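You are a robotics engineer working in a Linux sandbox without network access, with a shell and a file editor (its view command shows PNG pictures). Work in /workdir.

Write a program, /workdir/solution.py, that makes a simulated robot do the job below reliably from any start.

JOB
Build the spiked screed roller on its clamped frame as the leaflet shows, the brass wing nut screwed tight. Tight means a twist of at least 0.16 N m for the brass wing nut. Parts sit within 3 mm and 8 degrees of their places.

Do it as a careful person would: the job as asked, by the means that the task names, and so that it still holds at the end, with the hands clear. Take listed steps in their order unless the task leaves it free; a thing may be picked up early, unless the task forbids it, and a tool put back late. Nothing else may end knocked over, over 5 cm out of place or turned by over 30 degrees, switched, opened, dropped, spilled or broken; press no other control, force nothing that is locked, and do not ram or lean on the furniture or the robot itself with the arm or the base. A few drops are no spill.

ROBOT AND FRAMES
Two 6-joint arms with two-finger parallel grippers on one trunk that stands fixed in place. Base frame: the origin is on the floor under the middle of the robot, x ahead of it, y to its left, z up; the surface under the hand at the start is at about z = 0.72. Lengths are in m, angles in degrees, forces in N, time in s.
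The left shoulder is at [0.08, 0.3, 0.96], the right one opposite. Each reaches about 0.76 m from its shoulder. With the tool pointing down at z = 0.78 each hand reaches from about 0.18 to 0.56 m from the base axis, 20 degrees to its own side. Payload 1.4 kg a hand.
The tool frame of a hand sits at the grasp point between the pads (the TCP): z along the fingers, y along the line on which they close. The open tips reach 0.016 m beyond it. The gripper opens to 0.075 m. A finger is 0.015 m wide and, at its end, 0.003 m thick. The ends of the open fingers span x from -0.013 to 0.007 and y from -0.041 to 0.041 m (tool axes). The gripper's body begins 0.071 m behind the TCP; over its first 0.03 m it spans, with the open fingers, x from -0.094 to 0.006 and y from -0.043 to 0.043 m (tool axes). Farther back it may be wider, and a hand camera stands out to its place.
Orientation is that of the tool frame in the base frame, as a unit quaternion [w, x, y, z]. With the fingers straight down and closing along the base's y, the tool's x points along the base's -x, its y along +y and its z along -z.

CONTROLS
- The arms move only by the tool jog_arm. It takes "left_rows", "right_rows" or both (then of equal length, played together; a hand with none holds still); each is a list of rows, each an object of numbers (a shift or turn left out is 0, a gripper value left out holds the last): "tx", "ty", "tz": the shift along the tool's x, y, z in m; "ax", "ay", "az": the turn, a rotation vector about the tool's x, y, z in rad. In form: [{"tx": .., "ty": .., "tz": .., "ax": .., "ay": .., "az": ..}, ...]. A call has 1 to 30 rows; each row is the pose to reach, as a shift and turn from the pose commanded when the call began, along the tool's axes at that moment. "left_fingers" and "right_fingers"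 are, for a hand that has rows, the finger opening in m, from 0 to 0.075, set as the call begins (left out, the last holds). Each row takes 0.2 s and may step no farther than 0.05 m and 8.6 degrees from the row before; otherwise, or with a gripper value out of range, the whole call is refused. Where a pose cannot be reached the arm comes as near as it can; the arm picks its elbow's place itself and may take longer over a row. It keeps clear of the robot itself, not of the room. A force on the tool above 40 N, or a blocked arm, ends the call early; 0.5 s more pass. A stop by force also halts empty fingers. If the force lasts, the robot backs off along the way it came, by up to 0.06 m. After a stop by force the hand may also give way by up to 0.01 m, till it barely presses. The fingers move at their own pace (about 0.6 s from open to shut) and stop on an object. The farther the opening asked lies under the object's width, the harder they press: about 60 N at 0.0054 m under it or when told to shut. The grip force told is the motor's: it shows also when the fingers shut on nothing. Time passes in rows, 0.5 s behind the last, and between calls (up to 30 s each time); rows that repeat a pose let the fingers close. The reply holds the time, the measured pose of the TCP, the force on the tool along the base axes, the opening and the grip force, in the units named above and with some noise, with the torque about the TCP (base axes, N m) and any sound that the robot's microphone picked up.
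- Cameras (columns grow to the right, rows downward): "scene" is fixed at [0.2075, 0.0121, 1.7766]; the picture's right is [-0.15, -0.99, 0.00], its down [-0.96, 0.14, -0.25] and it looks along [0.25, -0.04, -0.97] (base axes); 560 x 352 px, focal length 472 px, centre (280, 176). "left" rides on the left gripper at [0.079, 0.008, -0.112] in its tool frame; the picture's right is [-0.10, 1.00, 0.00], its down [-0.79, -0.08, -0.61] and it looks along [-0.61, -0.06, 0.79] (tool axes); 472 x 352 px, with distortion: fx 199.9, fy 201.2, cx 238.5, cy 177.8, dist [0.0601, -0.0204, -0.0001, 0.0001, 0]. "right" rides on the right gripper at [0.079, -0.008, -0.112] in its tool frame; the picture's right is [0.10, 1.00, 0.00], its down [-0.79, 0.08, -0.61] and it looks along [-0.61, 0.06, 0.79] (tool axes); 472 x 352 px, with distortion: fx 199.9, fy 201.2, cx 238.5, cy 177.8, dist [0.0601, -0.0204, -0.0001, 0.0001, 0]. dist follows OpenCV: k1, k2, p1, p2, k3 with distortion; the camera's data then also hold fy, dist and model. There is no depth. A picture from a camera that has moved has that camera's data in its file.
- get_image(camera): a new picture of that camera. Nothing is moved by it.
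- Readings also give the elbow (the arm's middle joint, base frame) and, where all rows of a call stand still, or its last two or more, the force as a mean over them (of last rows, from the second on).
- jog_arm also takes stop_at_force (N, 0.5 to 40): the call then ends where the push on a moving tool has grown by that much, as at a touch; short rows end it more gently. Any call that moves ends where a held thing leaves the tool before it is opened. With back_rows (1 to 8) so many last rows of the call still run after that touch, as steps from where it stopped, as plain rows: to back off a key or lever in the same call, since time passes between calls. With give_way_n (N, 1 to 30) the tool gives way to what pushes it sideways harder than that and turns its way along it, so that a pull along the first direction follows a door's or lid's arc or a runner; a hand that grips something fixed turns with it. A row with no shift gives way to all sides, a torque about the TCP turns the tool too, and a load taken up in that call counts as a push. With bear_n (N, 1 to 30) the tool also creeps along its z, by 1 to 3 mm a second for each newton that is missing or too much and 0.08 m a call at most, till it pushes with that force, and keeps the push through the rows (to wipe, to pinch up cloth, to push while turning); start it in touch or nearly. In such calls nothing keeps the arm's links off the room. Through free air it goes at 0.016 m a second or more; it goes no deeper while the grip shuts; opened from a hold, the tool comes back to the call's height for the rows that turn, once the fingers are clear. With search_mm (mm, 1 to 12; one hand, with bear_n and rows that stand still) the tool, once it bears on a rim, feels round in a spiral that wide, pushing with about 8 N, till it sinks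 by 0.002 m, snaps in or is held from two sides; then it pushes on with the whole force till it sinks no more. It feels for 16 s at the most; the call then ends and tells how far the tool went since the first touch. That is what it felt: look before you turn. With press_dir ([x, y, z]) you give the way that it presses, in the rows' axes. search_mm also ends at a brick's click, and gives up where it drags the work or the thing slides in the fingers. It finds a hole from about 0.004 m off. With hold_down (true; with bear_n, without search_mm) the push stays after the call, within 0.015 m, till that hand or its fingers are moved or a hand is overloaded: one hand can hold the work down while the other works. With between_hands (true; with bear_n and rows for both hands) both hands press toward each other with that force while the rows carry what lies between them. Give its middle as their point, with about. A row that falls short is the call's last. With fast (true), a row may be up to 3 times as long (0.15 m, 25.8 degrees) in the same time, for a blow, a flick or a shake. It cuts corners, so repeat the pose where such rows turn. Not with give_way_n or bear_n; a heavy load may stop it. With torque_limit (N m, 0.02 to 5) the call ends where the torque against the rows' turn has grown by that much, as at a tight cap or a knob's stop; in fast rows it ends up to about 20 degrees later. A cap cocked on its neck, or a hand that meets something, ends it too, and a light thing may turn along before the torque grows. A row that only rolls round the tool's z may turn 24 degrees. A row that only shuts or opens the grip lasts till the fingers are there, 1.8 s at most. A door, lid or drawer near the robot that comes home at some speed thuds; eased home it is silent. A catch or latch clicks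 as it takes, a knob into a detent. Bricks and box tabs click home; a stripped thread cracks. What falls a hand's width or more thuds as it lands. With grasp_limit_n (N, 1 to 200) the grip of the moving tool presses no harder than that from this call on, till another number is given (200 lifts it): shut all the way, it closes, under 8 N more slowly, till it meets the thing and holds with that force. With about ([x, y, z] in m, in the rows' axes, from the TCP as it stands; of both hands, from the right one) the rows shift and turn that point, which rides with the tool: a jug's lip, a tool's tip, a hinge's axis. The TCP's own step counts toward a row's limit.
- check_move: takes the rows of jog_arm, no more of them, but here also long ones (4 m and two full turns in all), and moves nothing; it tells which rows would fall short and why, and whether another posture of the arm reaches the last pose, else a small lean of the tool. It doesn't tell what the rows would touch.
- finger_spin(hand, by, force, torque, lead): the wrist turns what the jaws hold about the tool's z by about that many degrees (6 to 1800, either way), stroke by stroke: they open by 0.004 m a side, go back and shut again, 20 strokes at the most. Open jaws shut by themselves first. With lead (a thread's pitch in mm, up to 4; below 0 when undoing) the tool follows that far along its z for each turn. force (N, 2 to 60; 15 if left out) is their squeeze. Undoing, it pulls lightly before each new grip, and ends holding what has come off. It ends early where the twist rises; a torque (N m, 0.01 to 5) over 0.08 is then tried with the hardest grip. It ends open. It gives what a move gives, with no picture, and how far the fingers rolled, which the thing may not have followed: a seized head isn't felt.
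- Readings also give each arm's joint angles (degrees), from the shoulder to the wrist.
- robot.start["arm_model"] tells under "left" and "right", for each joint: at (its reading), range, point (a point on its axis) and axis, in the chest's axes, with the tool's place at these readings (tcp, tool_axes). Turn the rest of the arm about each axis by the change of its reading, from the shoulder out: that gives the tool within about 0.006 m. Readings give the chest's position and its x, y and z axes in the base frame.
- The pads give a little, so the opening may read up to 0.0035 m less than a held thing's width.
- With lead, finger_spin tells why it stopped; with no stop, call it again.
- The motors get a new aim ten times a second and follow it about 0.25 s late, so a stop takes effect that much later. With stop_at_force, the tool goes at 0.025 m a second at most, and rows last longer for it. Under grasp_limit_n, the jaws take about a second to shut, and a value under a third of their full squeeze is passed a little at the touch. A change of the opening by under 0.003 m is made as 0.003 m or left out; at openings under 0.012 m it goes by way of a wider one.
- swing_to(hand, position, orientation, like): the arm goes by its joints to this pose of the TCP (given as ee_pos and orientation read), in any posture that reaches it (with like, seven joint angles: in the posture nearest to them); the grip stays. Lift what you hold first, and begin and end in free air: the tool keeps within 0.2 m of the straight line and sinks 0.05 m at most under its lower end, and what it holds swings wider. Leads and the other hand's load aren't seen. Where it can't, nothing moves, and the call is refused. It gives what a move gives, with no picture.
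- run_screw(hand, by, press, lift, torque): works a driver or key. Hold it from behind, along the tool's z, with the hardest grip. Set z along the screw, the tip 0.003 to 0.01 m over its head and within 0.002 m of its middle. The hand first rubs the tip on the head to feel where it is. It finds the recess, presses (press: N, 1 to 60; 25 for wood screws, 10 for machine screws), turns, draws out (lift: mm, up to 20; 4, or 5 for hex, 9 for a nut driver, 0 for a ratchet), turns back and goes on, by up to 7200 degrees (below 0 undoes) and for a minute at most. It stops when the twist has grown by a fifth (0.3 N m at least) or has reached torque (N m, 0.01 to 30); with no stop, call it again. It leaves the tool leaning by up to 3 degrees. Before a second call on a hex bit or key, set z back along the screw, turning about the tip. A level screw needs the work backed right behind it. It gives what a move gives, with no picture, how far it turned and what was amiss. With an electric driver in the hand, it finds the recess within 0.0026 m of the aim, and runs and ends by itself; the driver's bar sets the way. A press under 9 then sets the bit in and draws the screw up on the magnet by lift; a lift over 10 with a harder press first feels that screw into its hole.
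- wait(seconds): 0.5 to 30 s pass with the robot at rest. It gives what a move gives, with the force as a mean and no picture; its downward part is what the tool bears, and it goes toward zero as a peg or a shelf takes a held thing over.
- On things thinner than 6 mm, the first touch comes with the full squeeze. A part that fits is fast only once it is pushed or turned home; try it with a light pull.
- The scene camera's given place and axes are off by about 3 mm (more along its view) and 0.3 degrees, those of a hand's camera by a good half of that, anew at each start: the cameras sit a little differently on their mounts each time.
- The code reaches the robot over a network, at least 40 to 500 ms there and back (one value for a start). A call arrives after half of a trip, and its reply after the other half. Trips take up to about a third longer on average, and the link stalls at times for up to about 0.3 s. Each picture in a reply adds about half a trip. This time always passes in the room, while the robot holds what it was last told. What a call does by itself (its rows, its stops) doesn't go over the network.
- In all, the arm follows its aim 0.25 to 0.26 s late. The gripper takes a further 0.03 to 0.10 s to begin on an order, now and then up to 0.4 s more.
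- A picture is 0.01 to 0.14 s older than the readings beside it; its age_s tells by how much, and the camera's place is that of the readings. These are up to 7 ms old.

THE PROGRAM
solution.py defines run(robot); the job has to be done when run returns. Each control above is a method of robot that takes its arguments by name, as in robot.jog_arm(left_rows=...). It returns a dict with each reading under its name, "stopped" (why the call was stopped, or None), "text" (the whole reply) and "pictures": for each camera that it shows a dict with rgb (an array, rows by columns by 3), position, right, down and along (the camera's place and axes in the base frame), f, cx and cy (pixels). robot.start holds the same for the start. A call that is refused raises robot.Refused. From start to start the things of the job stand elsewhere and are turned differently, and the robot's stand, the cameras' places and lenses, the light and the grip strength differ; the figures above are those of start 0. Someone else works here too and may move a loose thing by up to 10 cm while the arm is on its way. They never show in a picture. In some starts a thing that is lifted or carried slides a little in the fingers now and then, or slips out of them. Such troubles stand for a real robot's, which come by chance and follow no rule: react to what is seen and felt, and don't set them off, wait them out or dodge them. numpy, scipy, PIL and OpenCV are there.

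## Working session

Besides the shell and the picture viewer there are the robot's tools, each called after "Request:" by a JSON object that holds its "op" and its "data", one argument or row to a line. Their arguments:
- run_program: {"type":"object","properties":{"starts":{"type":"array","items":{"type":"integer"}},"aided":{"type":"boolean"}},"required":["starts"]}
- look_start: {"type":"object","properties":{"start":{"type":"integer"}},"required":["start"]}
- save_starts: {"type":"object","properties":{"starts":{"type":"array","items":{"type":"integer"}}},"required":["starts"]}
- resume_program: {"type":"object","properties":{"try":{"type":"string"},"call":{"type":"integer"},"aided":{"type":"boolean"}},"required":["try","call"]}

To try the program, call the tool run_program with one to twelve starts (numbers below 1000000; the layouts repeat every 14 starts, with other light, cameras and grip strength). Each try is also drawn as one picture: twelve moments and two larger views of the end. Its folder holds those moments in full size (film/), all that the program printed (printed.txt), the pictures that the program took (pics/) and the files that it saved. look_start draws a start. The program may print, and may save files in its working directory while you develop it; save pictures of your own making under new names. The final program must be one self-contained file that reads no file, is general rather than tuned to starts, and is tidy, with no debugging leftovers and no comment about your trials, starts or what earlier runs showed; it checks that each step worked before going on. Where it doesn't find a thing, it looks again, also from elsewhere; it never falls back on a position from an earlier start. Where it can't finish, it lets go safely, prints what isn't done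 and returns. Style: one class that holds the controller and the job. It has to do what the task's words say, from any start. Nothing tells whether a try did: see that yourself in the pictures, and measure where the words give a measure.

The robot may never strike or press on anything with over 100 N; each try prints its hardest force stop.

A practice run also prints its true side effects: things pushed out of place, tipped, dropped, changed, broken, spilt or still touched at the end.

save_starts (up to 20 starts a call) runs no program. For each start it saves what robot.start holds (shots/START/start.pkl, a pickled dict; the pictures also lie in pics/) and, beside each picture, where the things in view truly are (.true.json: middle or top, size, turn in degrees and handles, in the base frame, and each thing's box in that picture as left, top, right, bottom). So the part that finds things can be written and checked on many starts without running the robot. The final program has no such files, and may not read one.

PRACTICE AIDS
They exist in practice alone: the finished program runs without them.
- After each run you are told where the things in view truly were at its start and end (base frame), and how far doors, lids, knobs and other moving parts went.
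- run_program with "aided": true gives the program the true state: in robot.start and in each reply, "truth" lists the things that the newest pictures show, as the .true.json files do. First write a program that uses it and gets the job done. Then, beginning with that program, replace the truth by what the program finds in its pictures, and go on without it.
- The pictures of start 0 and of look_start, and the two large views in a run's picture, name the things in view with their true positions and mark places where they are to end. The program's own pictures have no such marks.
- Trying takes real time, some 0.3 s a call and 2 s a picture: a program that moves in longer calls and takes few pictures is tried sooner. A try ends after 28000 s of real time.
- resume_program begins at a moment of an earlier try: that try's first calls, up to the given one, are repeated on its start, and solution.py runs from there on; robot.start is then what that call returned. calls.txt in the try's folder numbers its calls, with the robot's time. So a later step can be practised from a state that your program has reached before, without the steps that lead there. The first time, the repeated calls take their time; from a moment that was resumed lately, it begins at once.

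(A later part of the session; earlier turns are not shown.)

```bash
cd /workdir; cat src/a_base.py src/b_shapes.py; cat dev/mk.sh; cat dev/tail1* dev/tail2*
```

```text
"""Builds the spiked screed roller on its clamped frame and tightens the wing nut.

The arms are first calibrated against the parts on the table. Each part is then found by fitting
its outline to camera pictures, taken with a tilted hand, measured in the fingers and felt onto
the axle. Lengths are in m; angles are in rad unless they are written with DEG.
"""
import itertools
from types import SimpleNamespace as Record

import cv2
import numpy as np
from scipy import ndimage
from scipy.optimize import least_squares
from scipy.spatial.transform import Rotation

DEG = np.pi / 180
X, Y, Z = np.eye(3)
TABLE = 0.72
CHEST_FRONT = 0.115
HANDS = ("left", "right")
SIDE = {"left": 1, "right": -1}


# ---------------------------------------------------------------- geometry

def spin(axis, angle):
    """Rotation matrices about the x, y or z axis (0, 1, 2)."""
    angle = np.asarray(angle, float)
    i, j = (axis + 1) % 3, (axis + 2) % 3
    R = np.zeros(angle.shape + (3, 3))
    R[..., axis, axis] = 1
    R[..., i, i] = R[..., j, j] = np.cos(angle)
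    R[..., j, i] = np.sin(angle)
    R[..., i, j] = -R[..., j, i]
    return R


def turned(vector):
    return Rotation.from_rotvec(vector).as_matrix()


def turn_vector(R):
    return Rotation.from_matrix(R).as_rotvec()


def apply(R, v):
    return (R @ np.asarray(v, float)[..., None])[..., 0]


def back(R):
    return np.swapaxes(R, -1, -2)


def length(v):
    return np.linalg.norm(v, axis=-1)


def apart(a, b):
    """Distance as seen from above."""
    return length(np.asarray(a)[..., :2] - np.asarray(b)[..., :2])


def bearing(v):
    return np.arctan2(v[..., 1], v[..., 0])


def heading(yaw):
    return spin(2, yaw)[..., 0]


def wrap(angle, period=2 * np.pi):
    return (angle + period / 2) % period - period / 2


def at_height(p, z):
    return np.array([p[0], p[1], z])


def tool(yaw, tilt):
    """Tool axes with level jaws, the fingers pointing `tilt` from straight down toward `yaw`."""
    return spin(2, yaw) @ spin(1, np.pi - np.asarray(tilt))


def tool_yaw(R):
    return bearing(R[..., 1]) - np.pi / 2


def tool_tilt(R):
    return np.arctan2(-R[..., 2, 0], -R[..., 2, 2])


def between(start, end, step, turn_step=7 * DEG):
    """Poses on the straight way from one pose to another, without the first."""
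    (p, R), (p1, R1) = start, end
    w = turn_vector(R.T @ R1)
    n = int(max(length(p1 - p) / step, length(w) / turn_step)) + 1
    share = np.arange(1, n + 1)[:, None] / n
    return p + share * (p1 - p), R @ turned(share * w)


# ---------------------------------------------------------------- the arms

SHOULDER = {hand: np.array([0.06, 0.3 * SIDE[hand], 0.96]) for hand in HANDS}
JOINT_AXES = (2, 1, 1, 1, 0, 2)
LINKS = np.array([[0.02, 0, 0], [0, 0, 0.264], [-0.06, 0, 0.245], [0, 0, 0.074], [0, 0, 0], [0.044, 0, 0.1663]])
LOWEST = np.array([-148, -88, 14, -88, -88, -118]) * DEG
HIGHEST = np.array([148, 118, 175, 88, 88, 118]) * DEG
STIFFNESS = np.array([65, 65, 65, 8, 8, 10])

# An arm's errors: joint offsets, sag per N m, play, the mount's turn and shift, the camera's turn and shift.
ERROR_UNIT = np.repeat([DEG, DEG, DEG, DEG, 0.001, DEG, 0.001], [6, 6, 6, 3, 3, 3, 3])
ERROR_MEAN = ERROR_UNIT * np.r_[0, 0.6, 0, 0, 0, 0, 0, 0.04, 0.04, 0.33, 0.6, 0, 0, 0.03, 0, 0.08, 0.12, 0,
                                0.2, -1.0, 0, np.zeros(9)]
ERROR_SPREAD = ERROR_UNIT * np.r_[1.5, 1.5, 1.5, 4, 2, 2.5, 0, 0.05, 0.06, 0.2, 0.5, 0, 0, 0.04, 0.04, 0.15, 0.1, 0,
                                  0.5, 0.5, 0, 20, 8, 8, 0.2, 0.2, 0.2, 2, 2, 2]


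def forward(hand, q):
    """The tool's position and axes, and a point on and the direction of each joint's axis."""
    p, R = SHOULDER[hand] + np.zeros(q.shape[:-1] + (3,)), np.eye(3)
    points, axes = [], []
    for j, axis in enumerate(JOINT_AXES):
        R = R @ spin(axis, q[..., j])
        points.append(p)
        axes.append(R[..., axis])
        p = p + R @ LINKS[j]
    return p, R, np.stack(points, -2), np.stack(axes, -2)


def inverse(hand, p, R):
    """The joint angles of a pose, and how far the tightest joint is from its limit (below 0: out of reach)."""
    wrist = p - R @ LINKS[5] - SHOULDER[hand]
    swing = bearing(wrist)
    M = spin(2, -swing) @ R
    pitch = np.arctan2(M[..., 0, 2], M[..., 2, 2]) % (2 * np.pi)
    out = length(wrist[..., :2]) - LINKS[0, 0] - LINKS[3, 2] * np.sin(pitch)
    up = wrist[..., 2] - LINKS[3, 2] * np.cos(pitch)
    upper, fore = length(LINKS[1:3])
    cosine = (out ** 2 + up ** 2 - upper ** 2 - fore ** 2) / (2 * upper * fore)
    bend = np.arccos(np.clip(cosine, -1, 1))
    shoulder = np.arctan2(out, up) - np.arctan2(fore * np.sin(bend), upper + fore * np.cos(bend))
    elbow = bend + np.arctan2(-LINKS[2, 0], LINKS[2, 2])
    q = np.stack([swing, shoulder, elbow, pitch - shoulder - elbow, -np.arcsin(np.clip(M[..., 1, 2], -1, 1)),
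                  np.arctan2(M[..., 1, 0], M[..., 1, 1])], -1)
    margins = np.minimum(q - LOWEST, HIGHEST - q)
    margins[..., 2] = np.minimum(margins[..., 2], 3 * (0.995 - cosine))
    return q, margins.min(-1)


def joint_load(hand, q):
    """Roughly the torque of the arm's weight on each joint."""
    _, R, points, axes = forward(hand, q)
    masses = ((points[..., 1:3, :].mean(-2), 12, 1), (points[..., 2:4, :].mean(-2), 10, 2),
              (points[..., 4, :], 5, 3), (points[..., 4, :] + 0.06 * R[..., 2], 8, 5))
    return sum((np.cross(centre[..., None, :] - points, -weight * Z) * axes).sum(-1) * (np.arange(6) <= last)
               for centre, weight, last in masses)


def strained(hand, pose, point, force, twist=0.0):
    """Where to send the soft arm so that, if it is held at `pose`, it pushes on the point with just this force and twist."""
    p, R = pose
    _, _, points, axes = forward(hand, inverse(hand, p, R)[0])
    give = (np.cross(axes, point - points) @ force + twist * axes[:, 2]) / STIFFNESS
    return p + give @ np.cross(axes, p - points), turned(give @ axes) @ R


def corrected(hand, errors, q, p, R, load=None):
    """The true pose of something on the hand that is read as (p, R) at the joint angles q."""
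    load = joint_load(hand, q) if load is None else load
    p0, R0 = forward(hand, q)[:2]
    p1, R1 = forward(hand, q + errors[:6] + errors[6:12] * load + errors[12:18] * np.tanh(load / 0.05))[:2]
    mount = turned(errors[18:21])
    A = mount @ R1 @ back(R0)
    return SHOULDER[hand] + errors[21:24] + apply(mount, p1 - SHOULDER[hand]) + apply(A, p - p0), A @ R


def corrected_camera(hand, errors, q, p, R, load=None):
    if hand in HANDS:
        p, R = corrected(hand, errors, q, p, R, load)
    return p + R @ errors[27:30], R @ turned(errors[24:27])


# ---------------------------------------------------------------- cameras

def make_view(camera, picture, opening):
    """A picture with its lens, its camera's pose as read, and the joint angles behind that pose."""
    u, _, vt = np.linalg.svd(np.array([picture["right"], picture["down"], picture["along"]], float).T)
    p, R = np.array(picture["position"], float), u @ vt
    return Record(camera=camera, rgb=np.asarray(picture["rgb"]), read=(p, R), p=p, R=R, opening=opening,
                  focal=np.array([picture["f"], picture.get("fy") or picture["f"]]),
                  middle=np.array([picture["cx"], picture["cy"]]),
                  lens=np.array(picture.get("dist", np.zeros(5)), float))


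def through_lens(view, local):
    depth = np.maximum(local[..., 2], 0.01)
    x, y = local[..., 0] / depth, local[..., 1] / depth
    k1, k2, p1, p2, k3 = view.lens
    r2 = np.minimum(x * x + y * y, 2.6)
    gain = 1 + r2 * (k1 + r2 * (k2 + r2 * k3))
    return np.stack([x * gain + 2 * p1 * x * y + p2 * (r2 + 2 * x * x),
                     y * gain + 2 * p2 * x * y + p1 * (r2 + 2 * y * y)], -1) * view.focal + view.middle


def project(view, points):
    return through_lens(view, (points - view.p) @ view.R)


def on_level(view, pixels, z):
    """Where the lines of sight through the pixels meet the height z."""
    K = np.array([[view.focal[0], 0, view.middle[0]], [0, view.focal[1], view.middle[1]], [0, 0, 1]])
    flat = cv2.undistortPoints(np.reshape(pixels, (-1, 1, 2)).astype(float), K, view.lens)[:, 0]
    rays = np.c_[flat, np.ones(len(flat))] @ view.R.T
    return view.p + rays * (z - view.p[2]) / np.minimum(rays[:, 2:], -1e-3)


def sample(image, pixels):
    """The image's values at a two-dimensional array of pixel positions; zero outside it."""
    return cv2.remap(image, np.asarray(pixels, np.float32), None, cv2.INTER_LINEAR)


# Survey poses: swing about the shoulder, distance from it, height, tilt, aim to the side, roll.
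SURVEY = ((-30, 0.25, 1.10, 35, -35, -35), (-30, 0.35, 1.02, 50, 0, -35), (-30, 0.45, 1.02, 50, -35, -35),
          (-30, 0.44, 1.02, 22, -35, -35), (-20, 0.33, 1.02, 12, 0, 0), (0, 0.44, 1.02, 22, 35, -35),
          (0, 0.35, 1.02, 35, 0, 35), (0, 0.44, 1.02, 22, -35, 35), (20, 0.33, 1.02, 12, 0, 0),
          (30, 0.45, 1.02, 35, 0, 35), (30, 0.45, 1.02, 50, 35, 35), (30, 0.35, 1.02, 35, 0, 0),
          (30, 0.25, 1.02, 50, 35, 35), (30, 0.25, 1.10, 35, 0, 35))


# ---------------------------------------------------------------- shapes

def circle(radius, z, count=28, start=0.0, span=None):
    angles = start + (np.arange(count) * 2 * np.pi / count if span is None else np.linspace(0, span, count))
    return radius * heading(angles) + z * Z


def cylinder(radius, bottom, top, count=28, start=0.0):
    return np.vstack([circle(radius, z, count, start) for z in (bottom, top)])


def hexagon(across_flats, z):
    return circle(across_flats / np.sqrt(3), z, 6, 30 * DEG)


def box(xs, ys, zs):
    return np.array(list(itertools.product(xs, ys, zs)), float)


def lying(piece, z):
    """A piece made along z, laid along x at the height z."""
    return piece[:, [2, 0, 1]] + z * Z


def ring_pieces():
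    wedge = np.vstack([circle(0.018, z, 6, -30 * DEG, 60 * DEG) for z in (0, 0.016)]
                      + [hexagon(across, z)[[0, 5]] for across, z in
                         ((0.0232, 0), (0.0208, 0.002), (0.0208, 0.014), (0.0232, 0.016))])
    spike = np.vstack([circle(0.002, 0.017, 6), circle(0.0006, 0.029, 6)])
    return ([wedge @ spin(2, a).T for a in np.arange(6) * 60 * DEG]
            + [lying(spike, z) @ spin(2, a).T for z in (0.004, 0.012) for a in np.arange(18) * 20 * DEG])


def solid(*groups, tint=0):
    """A shape made of groups of convex pieces; the outline of each group shows in a picture."""
    return [Record(pieces=pieces, tint=tint) for pieces in groups]


def washer(radius, height):
    return solid([cylinder(radius, 0, height)], [circle(radius, height)], [circle(0.0045, height, 16)])


def nut_pieces():
    oval = (circle(1, 0, 16) * [0.0114, 0.0058, 0]) @ spin(2, 57 * DEG).T + [0.012, 0.0107, 0]
    wing = np.vstack([oval + side * 0.0015 * Z for side in (-1, 1)])[:, [0, 2, 1]]
    return [cylinder(0.008, 0, 0.0105), wing, wing * [-1, 1, 1]]


def finger(opening, side):
    """Points on a finger in tool axes. It is a wedge, flat toward the camera and thickest on that side."""
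    z = np.array([0.016, 0.006, -0.004, -0.014, -0.024, -0.033, -0.041, -0.049, -0.061])[:, None]
    edge, thin, thick = (np.interp(-z, (-0.016, 0.024, 0.04, 0.049), values) for values in
                         ((-0.012, -0.049, -0.071, -0.094), (0.003, 0.01, 0.014, 0.015), (0.003, 0.02, 0.026, 0.028)))
    share = np.linspace(0, 1, 5)
    return np.vstack([np.dstack(np.broadcast_arrays(edge + share * (0.005 - edge), side * (opening / 2 + y), z)).reshape(-1, 3)
                      for y in (0, thin + share * (thick - thin))])


# A part's origin is the middle of its foot. The frame's is on the table under the axle, with x toward the handle.
AXLE_TIP, AXLE_SHOULDER, BLOCK_HEIGHT, LEAFLET_LEAN = 0.215, 0.042, 0.014, 30 * DEG
HEIGHT = {"ring": 0.016, "disc": 0.012, "collar": 0.010, "core": 0.128, "nut": 0.021}
TIP, CORE_TOP = TABLE + AXLE_TIP, TABLE + AXLE_SHOULDER + HEIGHT["disc"] + HEIGHT["core"]
SHAPES = {
    "ring": solid(ring_pieces(), tint=1) + solid([hexagon(0.0215, HEIGHT["ring"])]),
    "disc": washer(0.02, HEIGHT["disc"]),
    "collar": washer(0.009, HEIGHT["collar"]),
    "core": solid([np.vstack([hexagon(0.02, 0), hexagon(0.02, HEIGHT["core"])])], [hexagon(0.02, HEIGHT["core"])],
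                  [circle(0.0045, HEIGHT["core"], 16)]),
    "nut": solid(nut_pieces(), tint=-1) + solid(nut_pieces()),
    "frame": solid([box((-0.02, 0.08), (-0.04, 0.04), (0.006,))], [cylinder(0.004, AXLE_SHOULDER, AXLE_TIP, 16)],
                   [cylinder(0.004, 0.04, 0.1, 16) + 0.068 * X], [lying(cylinder(0.013, 0.1, 0.21, 16), 0.114)]),
}


# ---------------------------------------------------------------- fitting shapes to pictures

def blueness(rgb):
    level = np.log(rgb.astype(np.float32) + 10)
    return level[..., 2] - level[..., 0]


def edge_field(rgb, blur, tint, zoom=1):
    """At each pixel a vector for the edge there, of length 0 to 1.

    With a tint (1: blue, -1: yellow) it points away from that colour. Otherwise it has no sign, so its angle is doubled.
    """
    image = tint * blueness(rgb) if tint else np.log(rgb.astype(np.float32) + 25)
    image = cv2.GaussianBlur(cv2.resize(image, None, fx=zoom, fy=zoom, interpolation=cv2.INTER_CUBIC), (0, 0), blur * zoom)
    scale = zoom * np.hypot(blur, 0.8) / 8
    gx, gy = cv2.Sobel(image, -1, 1, 0, scale=scale), cv2.Sobel(image, -1, 0, 1, scale=scale)
    if tint:
        return -np.dstack([gx, gy]) / (np.hypot(gx, gy) + 0.15)[..., None]
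    size = np.sqrt((gx * gx + gy * gy).mean(-1))
    return np.dstack([(gx * gx - gy * gy).mean(-1), 2 * (gx * gy).mean(-1)]) / (size * (size + 0.07) + 1e-6)[..., None]


def paint(mask, pixels):
    cv2.fillConvexPoly(mask, cv2.convexHull(np.round(pixels * 16).astype(np.int32)), 1, cv2.LINE_8, 4)


def clear_pixels(view):
    """1 where the picture is not covered by its own gripper or by the robot's chest."""
    rows, columns = view.rgb.shape[:2]
    coarse = np.dstack(np.meshgrid(np.arange(2, columns, 4), np.arange(2, rows, 4)))
    chest = False
    for z in (0.88, 0.92, 0.96):
        if view.p[2] > z:
            x, y, _ = on_level(view, coarse, z).T
            chest = chest | (x < CHEST_FRONT) & (abs(y) < 0.36)
    covered = cv2.resize((np.zeros(len(coarse.reshape(-1, 2)), np.uint8) | chest).reshape(coarse.shape[:2]), (columns, rows))
    if view.camera in HANDS:
        p, R = forward(view.camera, view.q)[:2]
        for piece in (finger(view.opening, 1), finger(view.opening, -1), box((-0.1, 0.006), (-0.05, 0.05), (-0.06, -0.09))):
            paint(covered, through_lens(view, (piece @ R.T + p - view.read[0]) @ view.read[1]))
    covered[[0, -1]] = covered[:, [0, -1]] = 1
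    return 1 - cv2.dilate(covered, np.ones((7, 7), np.uint8)).astype(np.float32)


def outline(view, pieces, p, R, most=200):
    """Points on the outline of a group of pieces in this view, and the outward direction at each."""
    images = [project(view, piece @ R.T + p).clip(-300, 900) for piece in pieces]
    hulls = [cv2.convexHull(image.astype(np.float32), returnPoints=False)[:, 0] for image in images]
    a, b = (np.vstack([piece[np.roll(hull, k)] for piece, hull in zip(pieces, hulls)]) for k in (0, -1))
    ends = np.cumsum(length(project(view, a @ R.T + p) - project(view, b @ R.T + p)).clip(0.2, 600))
    share = np.interp(np.arange(0.1, ends[-1]), np.r_[0, ends], np.arange(len(ends) + 1))
    edge = share.astype(int)
    points = a[edge] + (share - edge)[:, None] * (b - a)[edge]
    pixels = project(view, points @ R.T + p)
    along = project(view, (points + 0.01 * (b - a)[edge]) @ R.T + p) - pixels
    outward = along[:, ::-1] * [1, -1] / (length(along)[:, None] + 1e-12)
    outer = np.arange(len(points))
    if len(pieces) > 1:
        corner = np.vstack(images).min(0) - 2
        union = np.zeros(((np.vstack(images).max(0) - corner + 2) * 4).astype(int)[::-1], np.uint8)
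        for image in images:
            paint(union, (image - corner) * 4)
        outer = outer[sample(union, (pixels + 0.5 * outward - corner)[None, :30000] * 4)[0] == 0]
    chosen = outer[np.linspace(0, len(outer) - 1, min(most, len(outer))).astype(int)]
    return points[chosen], outward[chosen]


def matcher(view, shape, p, R, blur, reach):
    """For poses near (p, R), a function that tells how well the shape's outlines lie on the picture's edges.

    Also gives the share of the outlines that is in sight.
    """
    tints = sorted({group.tint for group in shape})
    points, wanted = [], []
    for group in shape:
        on, outward = outline(view, group.pieces, p, R)
        vectors = np.zeros((len(on), len(tints), 2))
        vectors[:, tints.index(group.tint)] = heading(bearing(outward) * (1 if group.tint else 2))[:, :2]
        points.append(on)
        wanted.append(vectors / np.sqrt(max(len(on), 1)))
    points, wanted = np.vstack(points), np.vstack(wanted)
    pixels = project(view, points @ R.T + p)
    seen = sample(view.clear, pixels[None])[0] > 0.5
    if seen.sum() < 8:
        return None, 0.0
    points, pixels, wanted = points[seen], pixels[seen], wanted[seen].ravel() / length(wanted[seen]).sum()
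    margin = 3 * blur + 3 + reach * view.focal[0] / length(p - view.p)
    low, high = (pixels.min(0) - margin).clip(0).astype(int), (pixels.max(0) + margin).astype(int)
    field = np.dstack([edge_field(view.rgb[low[1]:high[1], low[0]:high[0]], blur, tint, 2) for tint in tints])

    def match(ps, Rs):
        local = points @ back(view.R.T @ Rs) + ((ps - view.p) @ view.R)[:, None]
        return sample(field, (through_lens(view, local) - low) * 2 + 0.5).reshape(len(ps), -1) @ wanted

    return match, seen.mean()


def freedom(shifts, turns=(), lever=(0, 0, 0)):
    """The ways in which a fit may change a pose; each vector is as long as the change that is to be expected.

    `lever` leads from the point that the turns are about to the shape's origin.
    """
    return np.array([np.r_[v, 0, 0, 0] for v in shifts] + [np.r_[np.cross(v, lever), v] for v in turns])


def fit(views, shape, p, R, ways, blurs=(1.3, 0.5), stiffness=0.003):
    """The pose near (p, R) at which the shape best fits the views, with a score from 0 to 1."""
    chance = np.random.default_rng(0)
    mean, scatter = np.zeros(len(ways)), np.eye(len(ways))
    best = Record(p=p, R=R, score=0.0, seen=0.0)
    reach = 2.5 * length(ways[:, :3]).max() + 0.06 * length(ways[:, 3:]).max()
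    for blur in blurs:
        matchers = [m for m in (matcher(view, shape, best.p, best.R, blur, reach) for view in views) if m[0]]
        if not matchers:
            break
        weights = np.array([seen for _, seen in matchers])
        for _ in range(5):
            trials = mean + chance.standard_normal((40 * len(ways), len(ways))) @ np.linalg.cholesky(scatter).T
            trials[0] = mean
            changes = trials @ ways
            ps, Rs = p + changes[:, :3], turned(changes[:, 3:]) @ R
            scores = weights @ [match(ps, Rs) for match, _ in matchers] / weights.sum()
            leaders = trials[np.argsort(stiffness * (trials ** 2).sum(1) - scores)[:5 * len(ways)]]
            mean, scatter = leaders.mean(0), 0.1 * scatter + 1.2 * np.atleast_2d(np.cov(leaders.T))
        change = mean @ ways
        best = Record(p=p + change[:3], R=turned(change[3:]) @ R, score=scores.max(), seen=weights.max())
        scatter = 4 * scatter + 0.01 * np.eye(len(ways))
    return best
#!/bin/bash
# mk.sh            -> full dev run ; mk.sh RUN N [tail] -> resume build
cd /workdir
if [ -z "$1" ]; then cat src/*.py dev/hook.py dev/tail1.py > solution.py
else (cat src/*.py dev/hook.py; echo "STATE = '/workdir/runs/$1/state_$2.pkl'"; cat dev/${3:-tail2}.py) > solution.py; fi
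python -m py_compile solution.py
def run(robot):
    b = Dev(Spy(robot))
    try:
        b.get_bearings(); b.checkpoint(); print('frame', b.frame.p * 1000, [(t.kind[:2], round(float(t.likeness), 2)) for t in b.loose])
        b.build()
    except Exception: print(traceback.format_exc())
    b.dump(); print('END built', len(b.built), 'cpu %.0f' % time.process_time())
def run(robot):
    b = Dev(Spy(robot)); b.restore(STATE)
    try: b.build()
    except Exception: print(traceback.format_exc())
    b.dump(); print('END built', len(b.built), 'cpu %.0f' % time.process_time())
```

```bash
cd /workdir; cat src/b_spots.py src/b_ways.py
```

```text
# ---------------------------------------------------------------- finding things on the table

CELL = 0.002
GRID = np.dstack(np.meshgrid(np.arange(0.04, 0.86, CELL), np.arange(-0.7, 0.7, CELL), [0.0], indexing="ij")).astype(np.float32)


def from_above(view, z):
    """The picture laid onto the level z as a map, and how finely it shows each cell (0: not at all)."""
    local = ((GRID + z * Z - view.p) @ view.R).astype(np.float32)
    pixels = through_lens(view, local)
    distance = length(local)
    fineness = view.focal[0] / distance * np.sqrt(max(view.p[2] - z, 0) / distance) / 500
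    return sample(view.rgb, pixels), sample(view.clear, pixels) * (local[..., 2] > 0.4 * distance) * np.minimum(fineness, 1.5)


def above_usual(image, rgb):
    """How far a colour measure exceeds its usual value, which is that of the bare table."""
    return (image - np.median(image[rgb[..., 1] > 0][::17])).clip(0) * (rgb[..., 1] > 0)


def band(inner, outer):
    """A filter that takes the mean over a circular band, and the direction of each of its cells."""
    offsets = np.dstack(np.meshgrid(*[np.arange(-int(outer / CELL) - 1, int(outer / CELL) + 2) * CELL] * 2, indexing="ij"))
    kernel = np.clip(np.minimum(length(offsets) - inner, outer - length(offsets)) / CELL + 0.5, 0, 1)
    return (kernel / kernel.sum()).astype(np.float32), bearing(offsets).astype(np.float32)


def standing_out(image, size):
    """What rises above its surroundings and is smaller than `size`."""
    return cv2.morphologyEx(image, cv2.MORPH_TOPHAT, np.ones((int(size / CELL) | 1,) * 2, np.uint8))


def roundness(rgb, radius):
    """How well the edges around each cell follow a circle."""
    kernel, angles = band(radius - CELL / 2, radius + CELL / 2)
    field = edge_field(rgb, 0.6, 0)
    return cv2.filter2D(field[..., 1], -1, kernel * np.sin(2 * angles)) - cv2.filter2D(field[..., 0], -1, kernel * np.cos(2 * angles))


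def ring_cue(rgb):
    return cv2.filter2D(standing_out(cv2.blur(above_usual(blueness(rgb), rgb), (3, 3)), 0.08).clip(0, 0.8), -1, band(0.008, 0.024)[0])


def nut_cue(rgb):
    """Brass, or its glare, in a small patch with bare table around it."""
    level = np.log(rgb.astype(np.float32) + 10)
    brass = above_usual(np.minimum(level[..., 0], level[..., 1] + 0.05) - level[..., 2], rgb).clip(0, 0.8)
    bright, dark = (above_usual(sign * level[..., 1], rgb) for sign in (1, -1))
    patch = np.maximum(standing_out(brass, 0.024), 0.5 * standing_out(bright, 0.024))
    around = 0.8 * brass + 0.25 * (bright + dark).clip(0, 0.4)
    return cv2.filter2D(patch, -1, band(-1, 0.017)[0]) - cv2.filter2D(around, -1, band(0.025, 0.031)[0])


def handle_cue(rgb):
    level = np.log(rgb.astype(np.float32) + 10)
    return (level[..., 0] - level[..., 1] - 0.15).clip(0, 0.5)


# For each kind: the height above the table at which it shows best, and how it shows.
CUES = {
    "ring": (0.010, ring_cue),
    "disc": (0.012, lambda rgb: roundness(rgb, 0.02) + 0.5 * roundness(rgb, 0.0045)),
    "collar": (0.010, lambda rgb: roundness(rgb, 0.009) + 0.5 * roundness(rgb, 0.0045)),
    "core": (BLOCK_HEIGHT + HEIGHT["core"], lambda rgb: roundness(rgb, 0.0105) + roundness(rgb, 0.0045)),
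    "nut": (0.008, nut_cue),
    "frame": (0.114, handle_cue),
}


def evidence(views, kind):
    """A map of how strongly the views agree that a thing of this kind is at each cell."""
    height, cue = CUES[kind]
    total, weights = np.zeros(GRID.shape[:2], np.float32), 0.3
    for view in views:
        rgb, weight = from_above(view, TABLE + height)
        if weight.any():
            weight = cv2.erode(weight, np.ones((9, 9), np.uint8)) ** 2
            total, weights = total + weight * cue(rgb), weights + weight
    return total / weights


def peaks(field, most, least):
    """The table positions of a map's highest summits."""
    summits = (field >= cv2.dilate(field, np.ones((15, 15), np.uint8))) & (field > least)
    return GRID[summits][np.argsort(-field[summits])[:most]] + TABLE * Z


def nearest_views(views, p, most):
    """The views that show the place p most finely."""
    def fineness(view):
        around = project(view, p + circle(0.015, 0.008, 6))
        in_front = (p - view.p) @ view.R[:, 2] > 0.4 * length(p - view.p)
        return in_front * sample(view.clear, around[None]).mean() ** 2 * view.focal[0] / length(p - view.p)
    ranked = sorted(((fineness(view), i) for i, view in enumerate(views)), reverse=True)
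    return [views[i] for value, i in ranked[:most] if value > 150]


def fit_turning(views, shape, p, rests, spread, tries=2):
    """Fits a shape whose turn about the vertical is unknown, starting from the most promising of these axes."""
    starts = []
    for rest in rests:
        R = rest.R
        matchers = [m for m, _ in (matcher(view, shape, p + rest.offset, R, 0.9, 2 * spread) for view in views) if m]
        ps = p + rest.offset + spread * box(np.linspace(-1.5, 1.5, 7), np.linspace(-1.5, 1.5, 7), (0,))
        scores = sum((match(ps, np.broadcast_to(R, (len(ps), 3, 3))) for match in matchers), np.zeros(len(ps)))
        starts.append((scores.max(), ps[scores.argmax()], R))
    starts.sort(key=lambda start: -start[0])
    ways = freedom([0.5 * spread * X, 0.5 * spread * Y], [5 * DEG * Z])
    return max((fit(views, shape, p, R, ways, (0.9, 0.5)) for _, p, R in starts[:tries]), key=lambda found: found.score)


def resting(kind, tilt, yaws, floor=0.0):
    """The axes of a part that rests with this tilt, and the way from its middle on the table to its origin."""
    rests = []
    for R in spin(2, np.array(yaws) * DEG) @ spin(0, tilt * DEG):
        points = np.vstack(SHAPES[kind][0].pieces) @ R.T
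        rests.append(Record(R=R, offset=at_height(-R[:, 2] * HEIGHT[kind] / 2, floor - points[:, 2].min())))
    return rests


# For each kind, the ways in which it may rest on the table.
RESTS = {"ring": resting("ring", 0, range(0, 60, 5)), "disc": resting("disc", 0, [0]), "collar": resting("collar", 0, [0]),
         "core": resting("core", 0, range(0, 60, 10), BLOCK_HEIGHT),
         "nut": sum((resting("nut", tilt, range(0, 360 if tilt else 180, 15)) for tilt in (0, 90, 120)), [])}


LEAST_SCORE = {"ring": 0.2, "disc": 0.35, "collar": 0.38, "core": 0.36, "nut": 0.26}
HELD_SCORE = {"ring": 0.33, "disc": 0.5, "collar": 0.5, "core": 0.42, "nut": 0.4}
SEATED_SCORE = {"disc": 0.25, "collar": 0.3, "core": 0.25, "nut": 0.3}
LEAST_LIKENESS = {"ring": 0.05, "disc": 0.14, "collar": 0.08, "core": 0.09, "nut": 0.025}


def find(views, kind, most, allowed=1.0):
    """The places in the views that look most like things of this kind, the likeliest first."""
    found = []
    field = evidence(views, kind) * allowed
    for p in peaks(field, most, 0.05):
        found.append(fit_turning(nearest_views(views, p, 4), SHAPES[kind], p, RESTS[kind], 0.002))
        found[-1].kind = kind
        found[-1].likeness = found[-1].score * field[tuple(np.round((p - GRID[0, 0])[:2] / CELL).astype(int))]
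    return sorted(found, key=lambda thing: -thing.likeness)


def find_frame(views):
    """The frame, found by its red handle."""
    field = evidence(views, "frame")
    offsets = np.dstack(np.meshgrid(*[np.arange(-40, 41) * CELL] * 2, [0], indexing="ij"))
    starts = []
    for R in spin(2, np.arange(0, 180, 5) * DEG):
        along, across, _ = np.moveaxis(abs(offsets @ R), -1, 0)
        bar, around = (along < 0.056) & (across < 0.012), (along < 0.072) & (across < 0.03)
        response = cv2.filter2D(field, -1, (2 * bar / bar.sum() - around / around.sum()).astype(np.float32))
        starts.append((response.max(), peaks(response, 1, -1)[0], R))
    _, handle, R = max(starts, key=lambda start: start[0])
    found = []
    for R in (R, R @ spin(2, np.pi)):
        p = handle - 0.155 * R[:, 0]
        near = nearest_views(views, p + 0.1 * Z, 12)
        for spread, blurs in ((0.005, (3, 1.5)), (0.0015, (1.0, 0.5))):
            frame = fit(near, SHAPES["frame"], p, R, freedom([spread * X, spread * Y], [6 * spread * Z]), blurs)
            p, R = frame.p, frame.R
        found.append(frame)
    return max(found, key=lambda frame: frame.score)


def find_leaflet(views, frame):
    """The middle of the lower edge of the leaflet that leans behind the frame."""
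    near = nearest_views(views, frame.p + 0.25 * frame.R[:, 0], 12)
    ways = freedom([0.008 * frame.R[:, 0]], [6 * DEG * Z])
    edge = max((fit(near, solid([box((0,), (-0.12, 0.06), (0,))]), frame.p + ahead * frame.R[:, 0], frame.R, ways, (2, 1))
                for ahead in (0.23, 0.25, 0.27)), key=lambda found: found.score)
    sides = solid(*([box((0,), (y,), (0, 0.12)) @ spin(1, LEAFLET_LEAN).T] for y in (-0.215, 0.215)))
    ways = freedom([0.012 * edge.R[:, 1]])
    return max((fit(near, sides, edge.p + aside * edge.R[:, 1], edge.R, ways, (2,)) for aside in np.arange(-0.18, 0.2, 0.03)),
               key=lambda found: found.score)


# ---------------------------------------------------------------- calibration

def adjust(errors, marks, sightings, softness):
    """Bundle adjustment: the errors and landmarks that best explain the sightings (view, landmark, pixel)."""
    spreads = {camera: ERROR_SPREAD if camera in HANDS else np.r_[np.zeros(24), [0.3 * DEG] * 3, 0.003, 0.003, 0.005]
               for camera in errors}
    means = {camera: ERROR_MEAN * (camera in HANDS) for camera in errors}
    sets = {}
    for camera in errors:
        own = [s for s in sightings if s[0].camera == camera]
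        if own:
            views, indices, pixels = zip(*own)
            q = np.array([view.q for view in views])
            sets[camera] = Record(lens=views[0], q=q, indices=list(indices), pixels=np.array(pixels),
                                  p=np.array([view.read[0] for view in views]), R=np.array([view.read[1] for view in views]),
                                  load=joint_load(camera, q) if camera in HANDS else None)

    def unpack(x):
        found = {camera: means[camera] + spreads[camera] * e for camera, e in zip(errors, x[:90].reshape(3, 30))}
        return found, marks + np.c_[x[90:].reshape(-1, 2) * 0.02, np.zeros(len(marks))]

    def residuals(x):
        found, points = unpack(x)
        out = [x]
        for camera, s in sets.items():
            p, R = corrected_camera(camera, found[camera], s.q, s.p, s.R, s.load)
            miss = (through_lens(s.lens, apply(back(R), points[s.indices] - p)) - s.pixels) / softness
            size = (miss ** 2).sum(-1, keepdims=True) / 4 + 1e-9
            out.append((miss * np.sqrt(np.log1p(size) / size)).ravel())
        return np.concatenate(out)

    start = [(errors[camera] - means[camera]) / np.maximum(spreads[camera], 1e-9) for camera in errors]
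    return unpack(least_squares(residuals, np.r_[np.ravel(start), np.zeros(2 * len(marks))], ftol=1e-4, max_nfev=15).x)


def sighting(view, shape, p, R, spread):
    """Where a known thing's origin shows in one view, or None if it does not show well."""
    ray = (p - view.p) / length(p - view.p)
    across = np.cross(ray, view.R[:, 1])
    across *= spread / length(across)
    found = fit([view], shape, p, R, freedom([across, np.cross(ray, across)]))
    return project(view, found.p) if found.seen > 0.85 and found.score > 0.1 else None


# ---------------------------------------------------------------- keeping clear

def hand_balls(hand, opening):
    """Balls (x, y, z, radius) in tool axes that stand for the fingers, palm, wrist and camera."""
    balls = [(*point, 0) for side in (-1, 1) for point in finger(opening, side)]
    balls += [(x, y, -0.07, 0.009) for x in np.linspace(-0.087, -0.003, 6) for y in np.linspace(-0.036, 0.036, 5)]
    balls += [(-0.08, 0, -0.088, 0.019)] + [(-0.044, 0, z, 0.031) for z in (-0.1, -0.12, -0.14, -0.16, -0.18)]
    balls += [(x, 0, -0.121, 0.009) for x in (0, 0.02, 0.04, 0.06)] + [(0.084, 0.008 * SIDE[hand], -0.119, 0.016)]
    return np.array(balls)


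def arm_balls(hand, q):
    """The centres of balls that stand for the forearm and the wrist's motors."""
    _, _, points, axes = forward(hand, q)
    elbow, wrist, bend = (points[:, j, None] for j in (2, 3, 4))
    return np.hstack([wrist + np.linspace(0, 0.7, 7)[:, None] * (elbow - wrist), (wrist + bend) / 2,
                      bend - np.array([[0], [0.03], [0.055]]) * axes[:, 4, None]])


def box_distance(points, low, high):
    outside = np.maximum(low - points, points - high)
    return length(outside.clip(0)) + outside.max(-1).clip(None, 0)


RADIUS = {"ring": 0.029, "disc": 0.02, "collar": 0.009, "core": 0.012, "nut": 0.02}


def upright(thing):
    return thing.R[2, 2] > 0.9


def middle_of(thing):
    return thing.p + thing.R[:, 2] * HEIGHT[thing.kind] / 2


def posts_of(thing):
    """Upright cylinders (x, y, radius, bottom, top) that enclose a loose part."""
    radius, height = RADIUS[thing.kind], HEIGHT[thing.kind]
    if upright(thing):
        return [(*thing.p[:2], radius, TABLE, thing.p[2] + height)]
    return [(*(thing.p + s * thing.R[:, 2])[:2], radius, TABLE, TABLE + 2 * min(radius, thing.p[2] - TABLE))
            for s in np.linspace(0.3 * min(height, 0.02), height - 0.3 * min(height, 0.02), 2 + int(height / 0.02))]


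def posts_of_frame(frame):
    """Upright cylinders that enclose the plate, the clamp, the riser and the handle."""
    along = [(0.005, 0.045, 0, 0.006), (0.055, 0.045, 0, 0.006), (0.035, 0.026, 0, 0.028), (0.068, 0.005, 0, 0.112),
             (0.078, 0.006, 0.1, 0.118), (0.09, 0.006, 0.108, 0.119)]
    along += [(x, 0.013, 0.101, 0.127) for x in np.linspace(0.105, 0.203, 9)]
    return [(*(frame.p + x * frame.R[:, 0])[:2], radius, TABLE + bottom, TABLE + top) for x, radius, bottom, top in along]


def post_distance(points, posts):
    across = np.hypot(points[..., :1] - posts[:, 0], points[..., 1:2] - posts[:, 1]) - posts[:, 2]
    up = np.maximum(posts[:, 3] - points[..., 2:], points[..., 2:] - posts[:, 4])
    return (np.hypot(across.clip(0), up.clip(0)) + np.maximum(across, up).clip(None, 0)).min(-1)


def strain(room):
    """What it costs to use poses with this much room; infinite where they cannot be used."""
    cost = (((0.025 - room.things) / 0.012).clip(0) ** 2 + ((15 * DEG - room.joints) / (8 * DEG)).clip(0) ** 2
            + ((0.025 - room.body) / 0.012).clip(0) ** 2)
    return np.where((room.things > 0.002) & (room.joints > 3 * DEG) & (room.body > -0.035), cost, np.inf)


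# ---------------------------------------------------------------- ways to grip

FINGER_CORNERS = np.array([[-0.012, 0, 0.016], [0.005, 0, 0.016]])
WIDTH = {"ring": 0.0565, "disc": 0.038, "collar": 0.0166, "core": 0.019, "nut": 0.0147}
WING_SPAN, WING_LEVEL, HUB_HEIGHT, CORE_GRIP = 0.0384, 0.0168, 0.0105, 0.08
KEYED = ("core", "ring", "nut")
TILTS = np.array([50, 45, 40, 35, 30, 20, 10, 0, -10, -20, -25]) * DEG
STEEPEST = 50 * DEG


def gripping(point, R, floor):
    """Where tools with these axes stand when their fingertips are around the point and just clear of the floor."""
    pad = np.clip(-0.0035 + tool_tilt(R) / (25 * DEG) * 0.006, -0.0095, 0.0025)[..., None] * X + 0.016 * Z
    p = point - apply(R, pad)
    p[..., 2] = max(floor + 0.002, point[2] - 0.0065) - (R[..., 2, :] @ FINGER_CORNERS.T).min(-1)
    return p


def leaned(R, share=1.0):
    """The tool's axes with the far edge of what it holds raised."""
    return R @ spin(1, -share * 10 * DEG)


def stroke(axle, level, tilt, start, end):
    """The poses of a tool that circles a nut with its foot at this level, from one yaw to another."""
    R = tool(np.linspace(start, end, int(abs(end - start) / (6.5 * DEG)) + 2), tilt)
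    return list(zip(gripping(axle, R, level + 0.0015), R))


def turned_over(thing):
    return Record(kind=thing.kind, p=thing.p + thing.R[:, 2] * HEIGHT[thing.kind], R=thing.R @ spin(0, np.pi))


def grip_styles(thing):
    """The ways to grip a thing, each with the tool's yaws for it and what it is good for.

    "fit": it can go straight onto the axle; "raise": it can be stood up; "shift": it can only be moved.
    A short grip stays behind the middle of a part that is hard to get at.
    """
    kind, around = thing.kind, np.arange(0, 360, 10) * DEG

    def style(use, yaws, point, width, span=0.0, part=thing, short=0.0, cost=0.0):
        return Record(use=use, yaws=np.ravel(yaws), point=point, width=width, span=span or width, part=part, short=short, cost=cost)

    if upright(thing):
        own = bearing(thing.R[:, 0])
        if kind == "core":
            return [style("fit", own + (np.arange(30, 390, 60) + askew) * DEG, thing.p + CORE_GRIP * Z, WIDTH[kind], cost=abs(askew) / 4)
                    for askew in (0, -12, 12)]
        if kind == "nut":
            return [style("fit", [own, own + np.pi], thing.p, WIDTH[kind]),
                    style("shift", [own - np.pi / 2, own + np.pi / 2], thing.p + 0.5 * WING_LEVEL * Z, WING_SPAN)]
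        return [style("fit", around, thing.p, WIDTH[kind]),
                style("shift", [around, around + 5 * DEG], thing.p, WIDTH[kind], short=0.6 * HEIGHT[kind])]
    if kind == "nut":
        own = bearing(thing.R[:, 2])
        tips = thing.p + WING_LEVEL * thing.R[:, 2]
        return [style("raise", own, tips, WING_SPAN), style("shift", [own, own + np.pi], tips, WING_SPAN, cost=2),
                style("shift", own + np.array([[-90], [90]]) * DEG + np.array([-8, 0, 8]) * DEG, thing.p + HUB_HEIGHT / 2 * thing.R[:, 2],
                      HUB_HEIGHT, 0.03)]
    styles = []
    for part in (thing, turned_over(thing)):
        point = part.p + part.R[:, 2] * (CORE_GRIP if kind == "core" else HEIGHT[kind] / 2)
        styles += [style(use, bearing(part.R[:, 2]), point, WIDTH[kind], part=part)
                   for use in ("fit" if kind == "core" else "raise", "shift")]
    return styles


def in_hand(thing, p, R):
    """A thing's pose in the axes of a tool at (p, R)."""
    return Record(kind=thing.kind, p=R.T @ (thing.p - p), R=R.T @ thing.R)


def in_room(held, p, R):
    return Record(kind=held.kind, p=p + R @ held.p, R=R @ held.R)


def landed(thing):
    """How a part that is let go just above the table comes to rest."""
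    axis = thing.R[:, 2]
    if axis[2] > 0.8:
        return Record(kind=thing.kind, p=at_height(thing.p, TABLE), R=spin(2, bearing(thing.R[:, 0])))
    rest = resting(thing.kind, 90, [bearing(axis) / DEG + 90])[0]
    return Record(kind=thing.kind, p=at_height(middle_of(thing), TABLE) + rest.offset, R=rest.R)


def effort(start, end):
    """A measure of how long the move from one pose to another is."""
    cosine = ((start[1] * end[1]).sum((-1, -2)) - 1) / 2
    return 2 * length(end[0] - start[0]) + 0.3 * np.arccos(np.clip(cosine, -1, 1))
```

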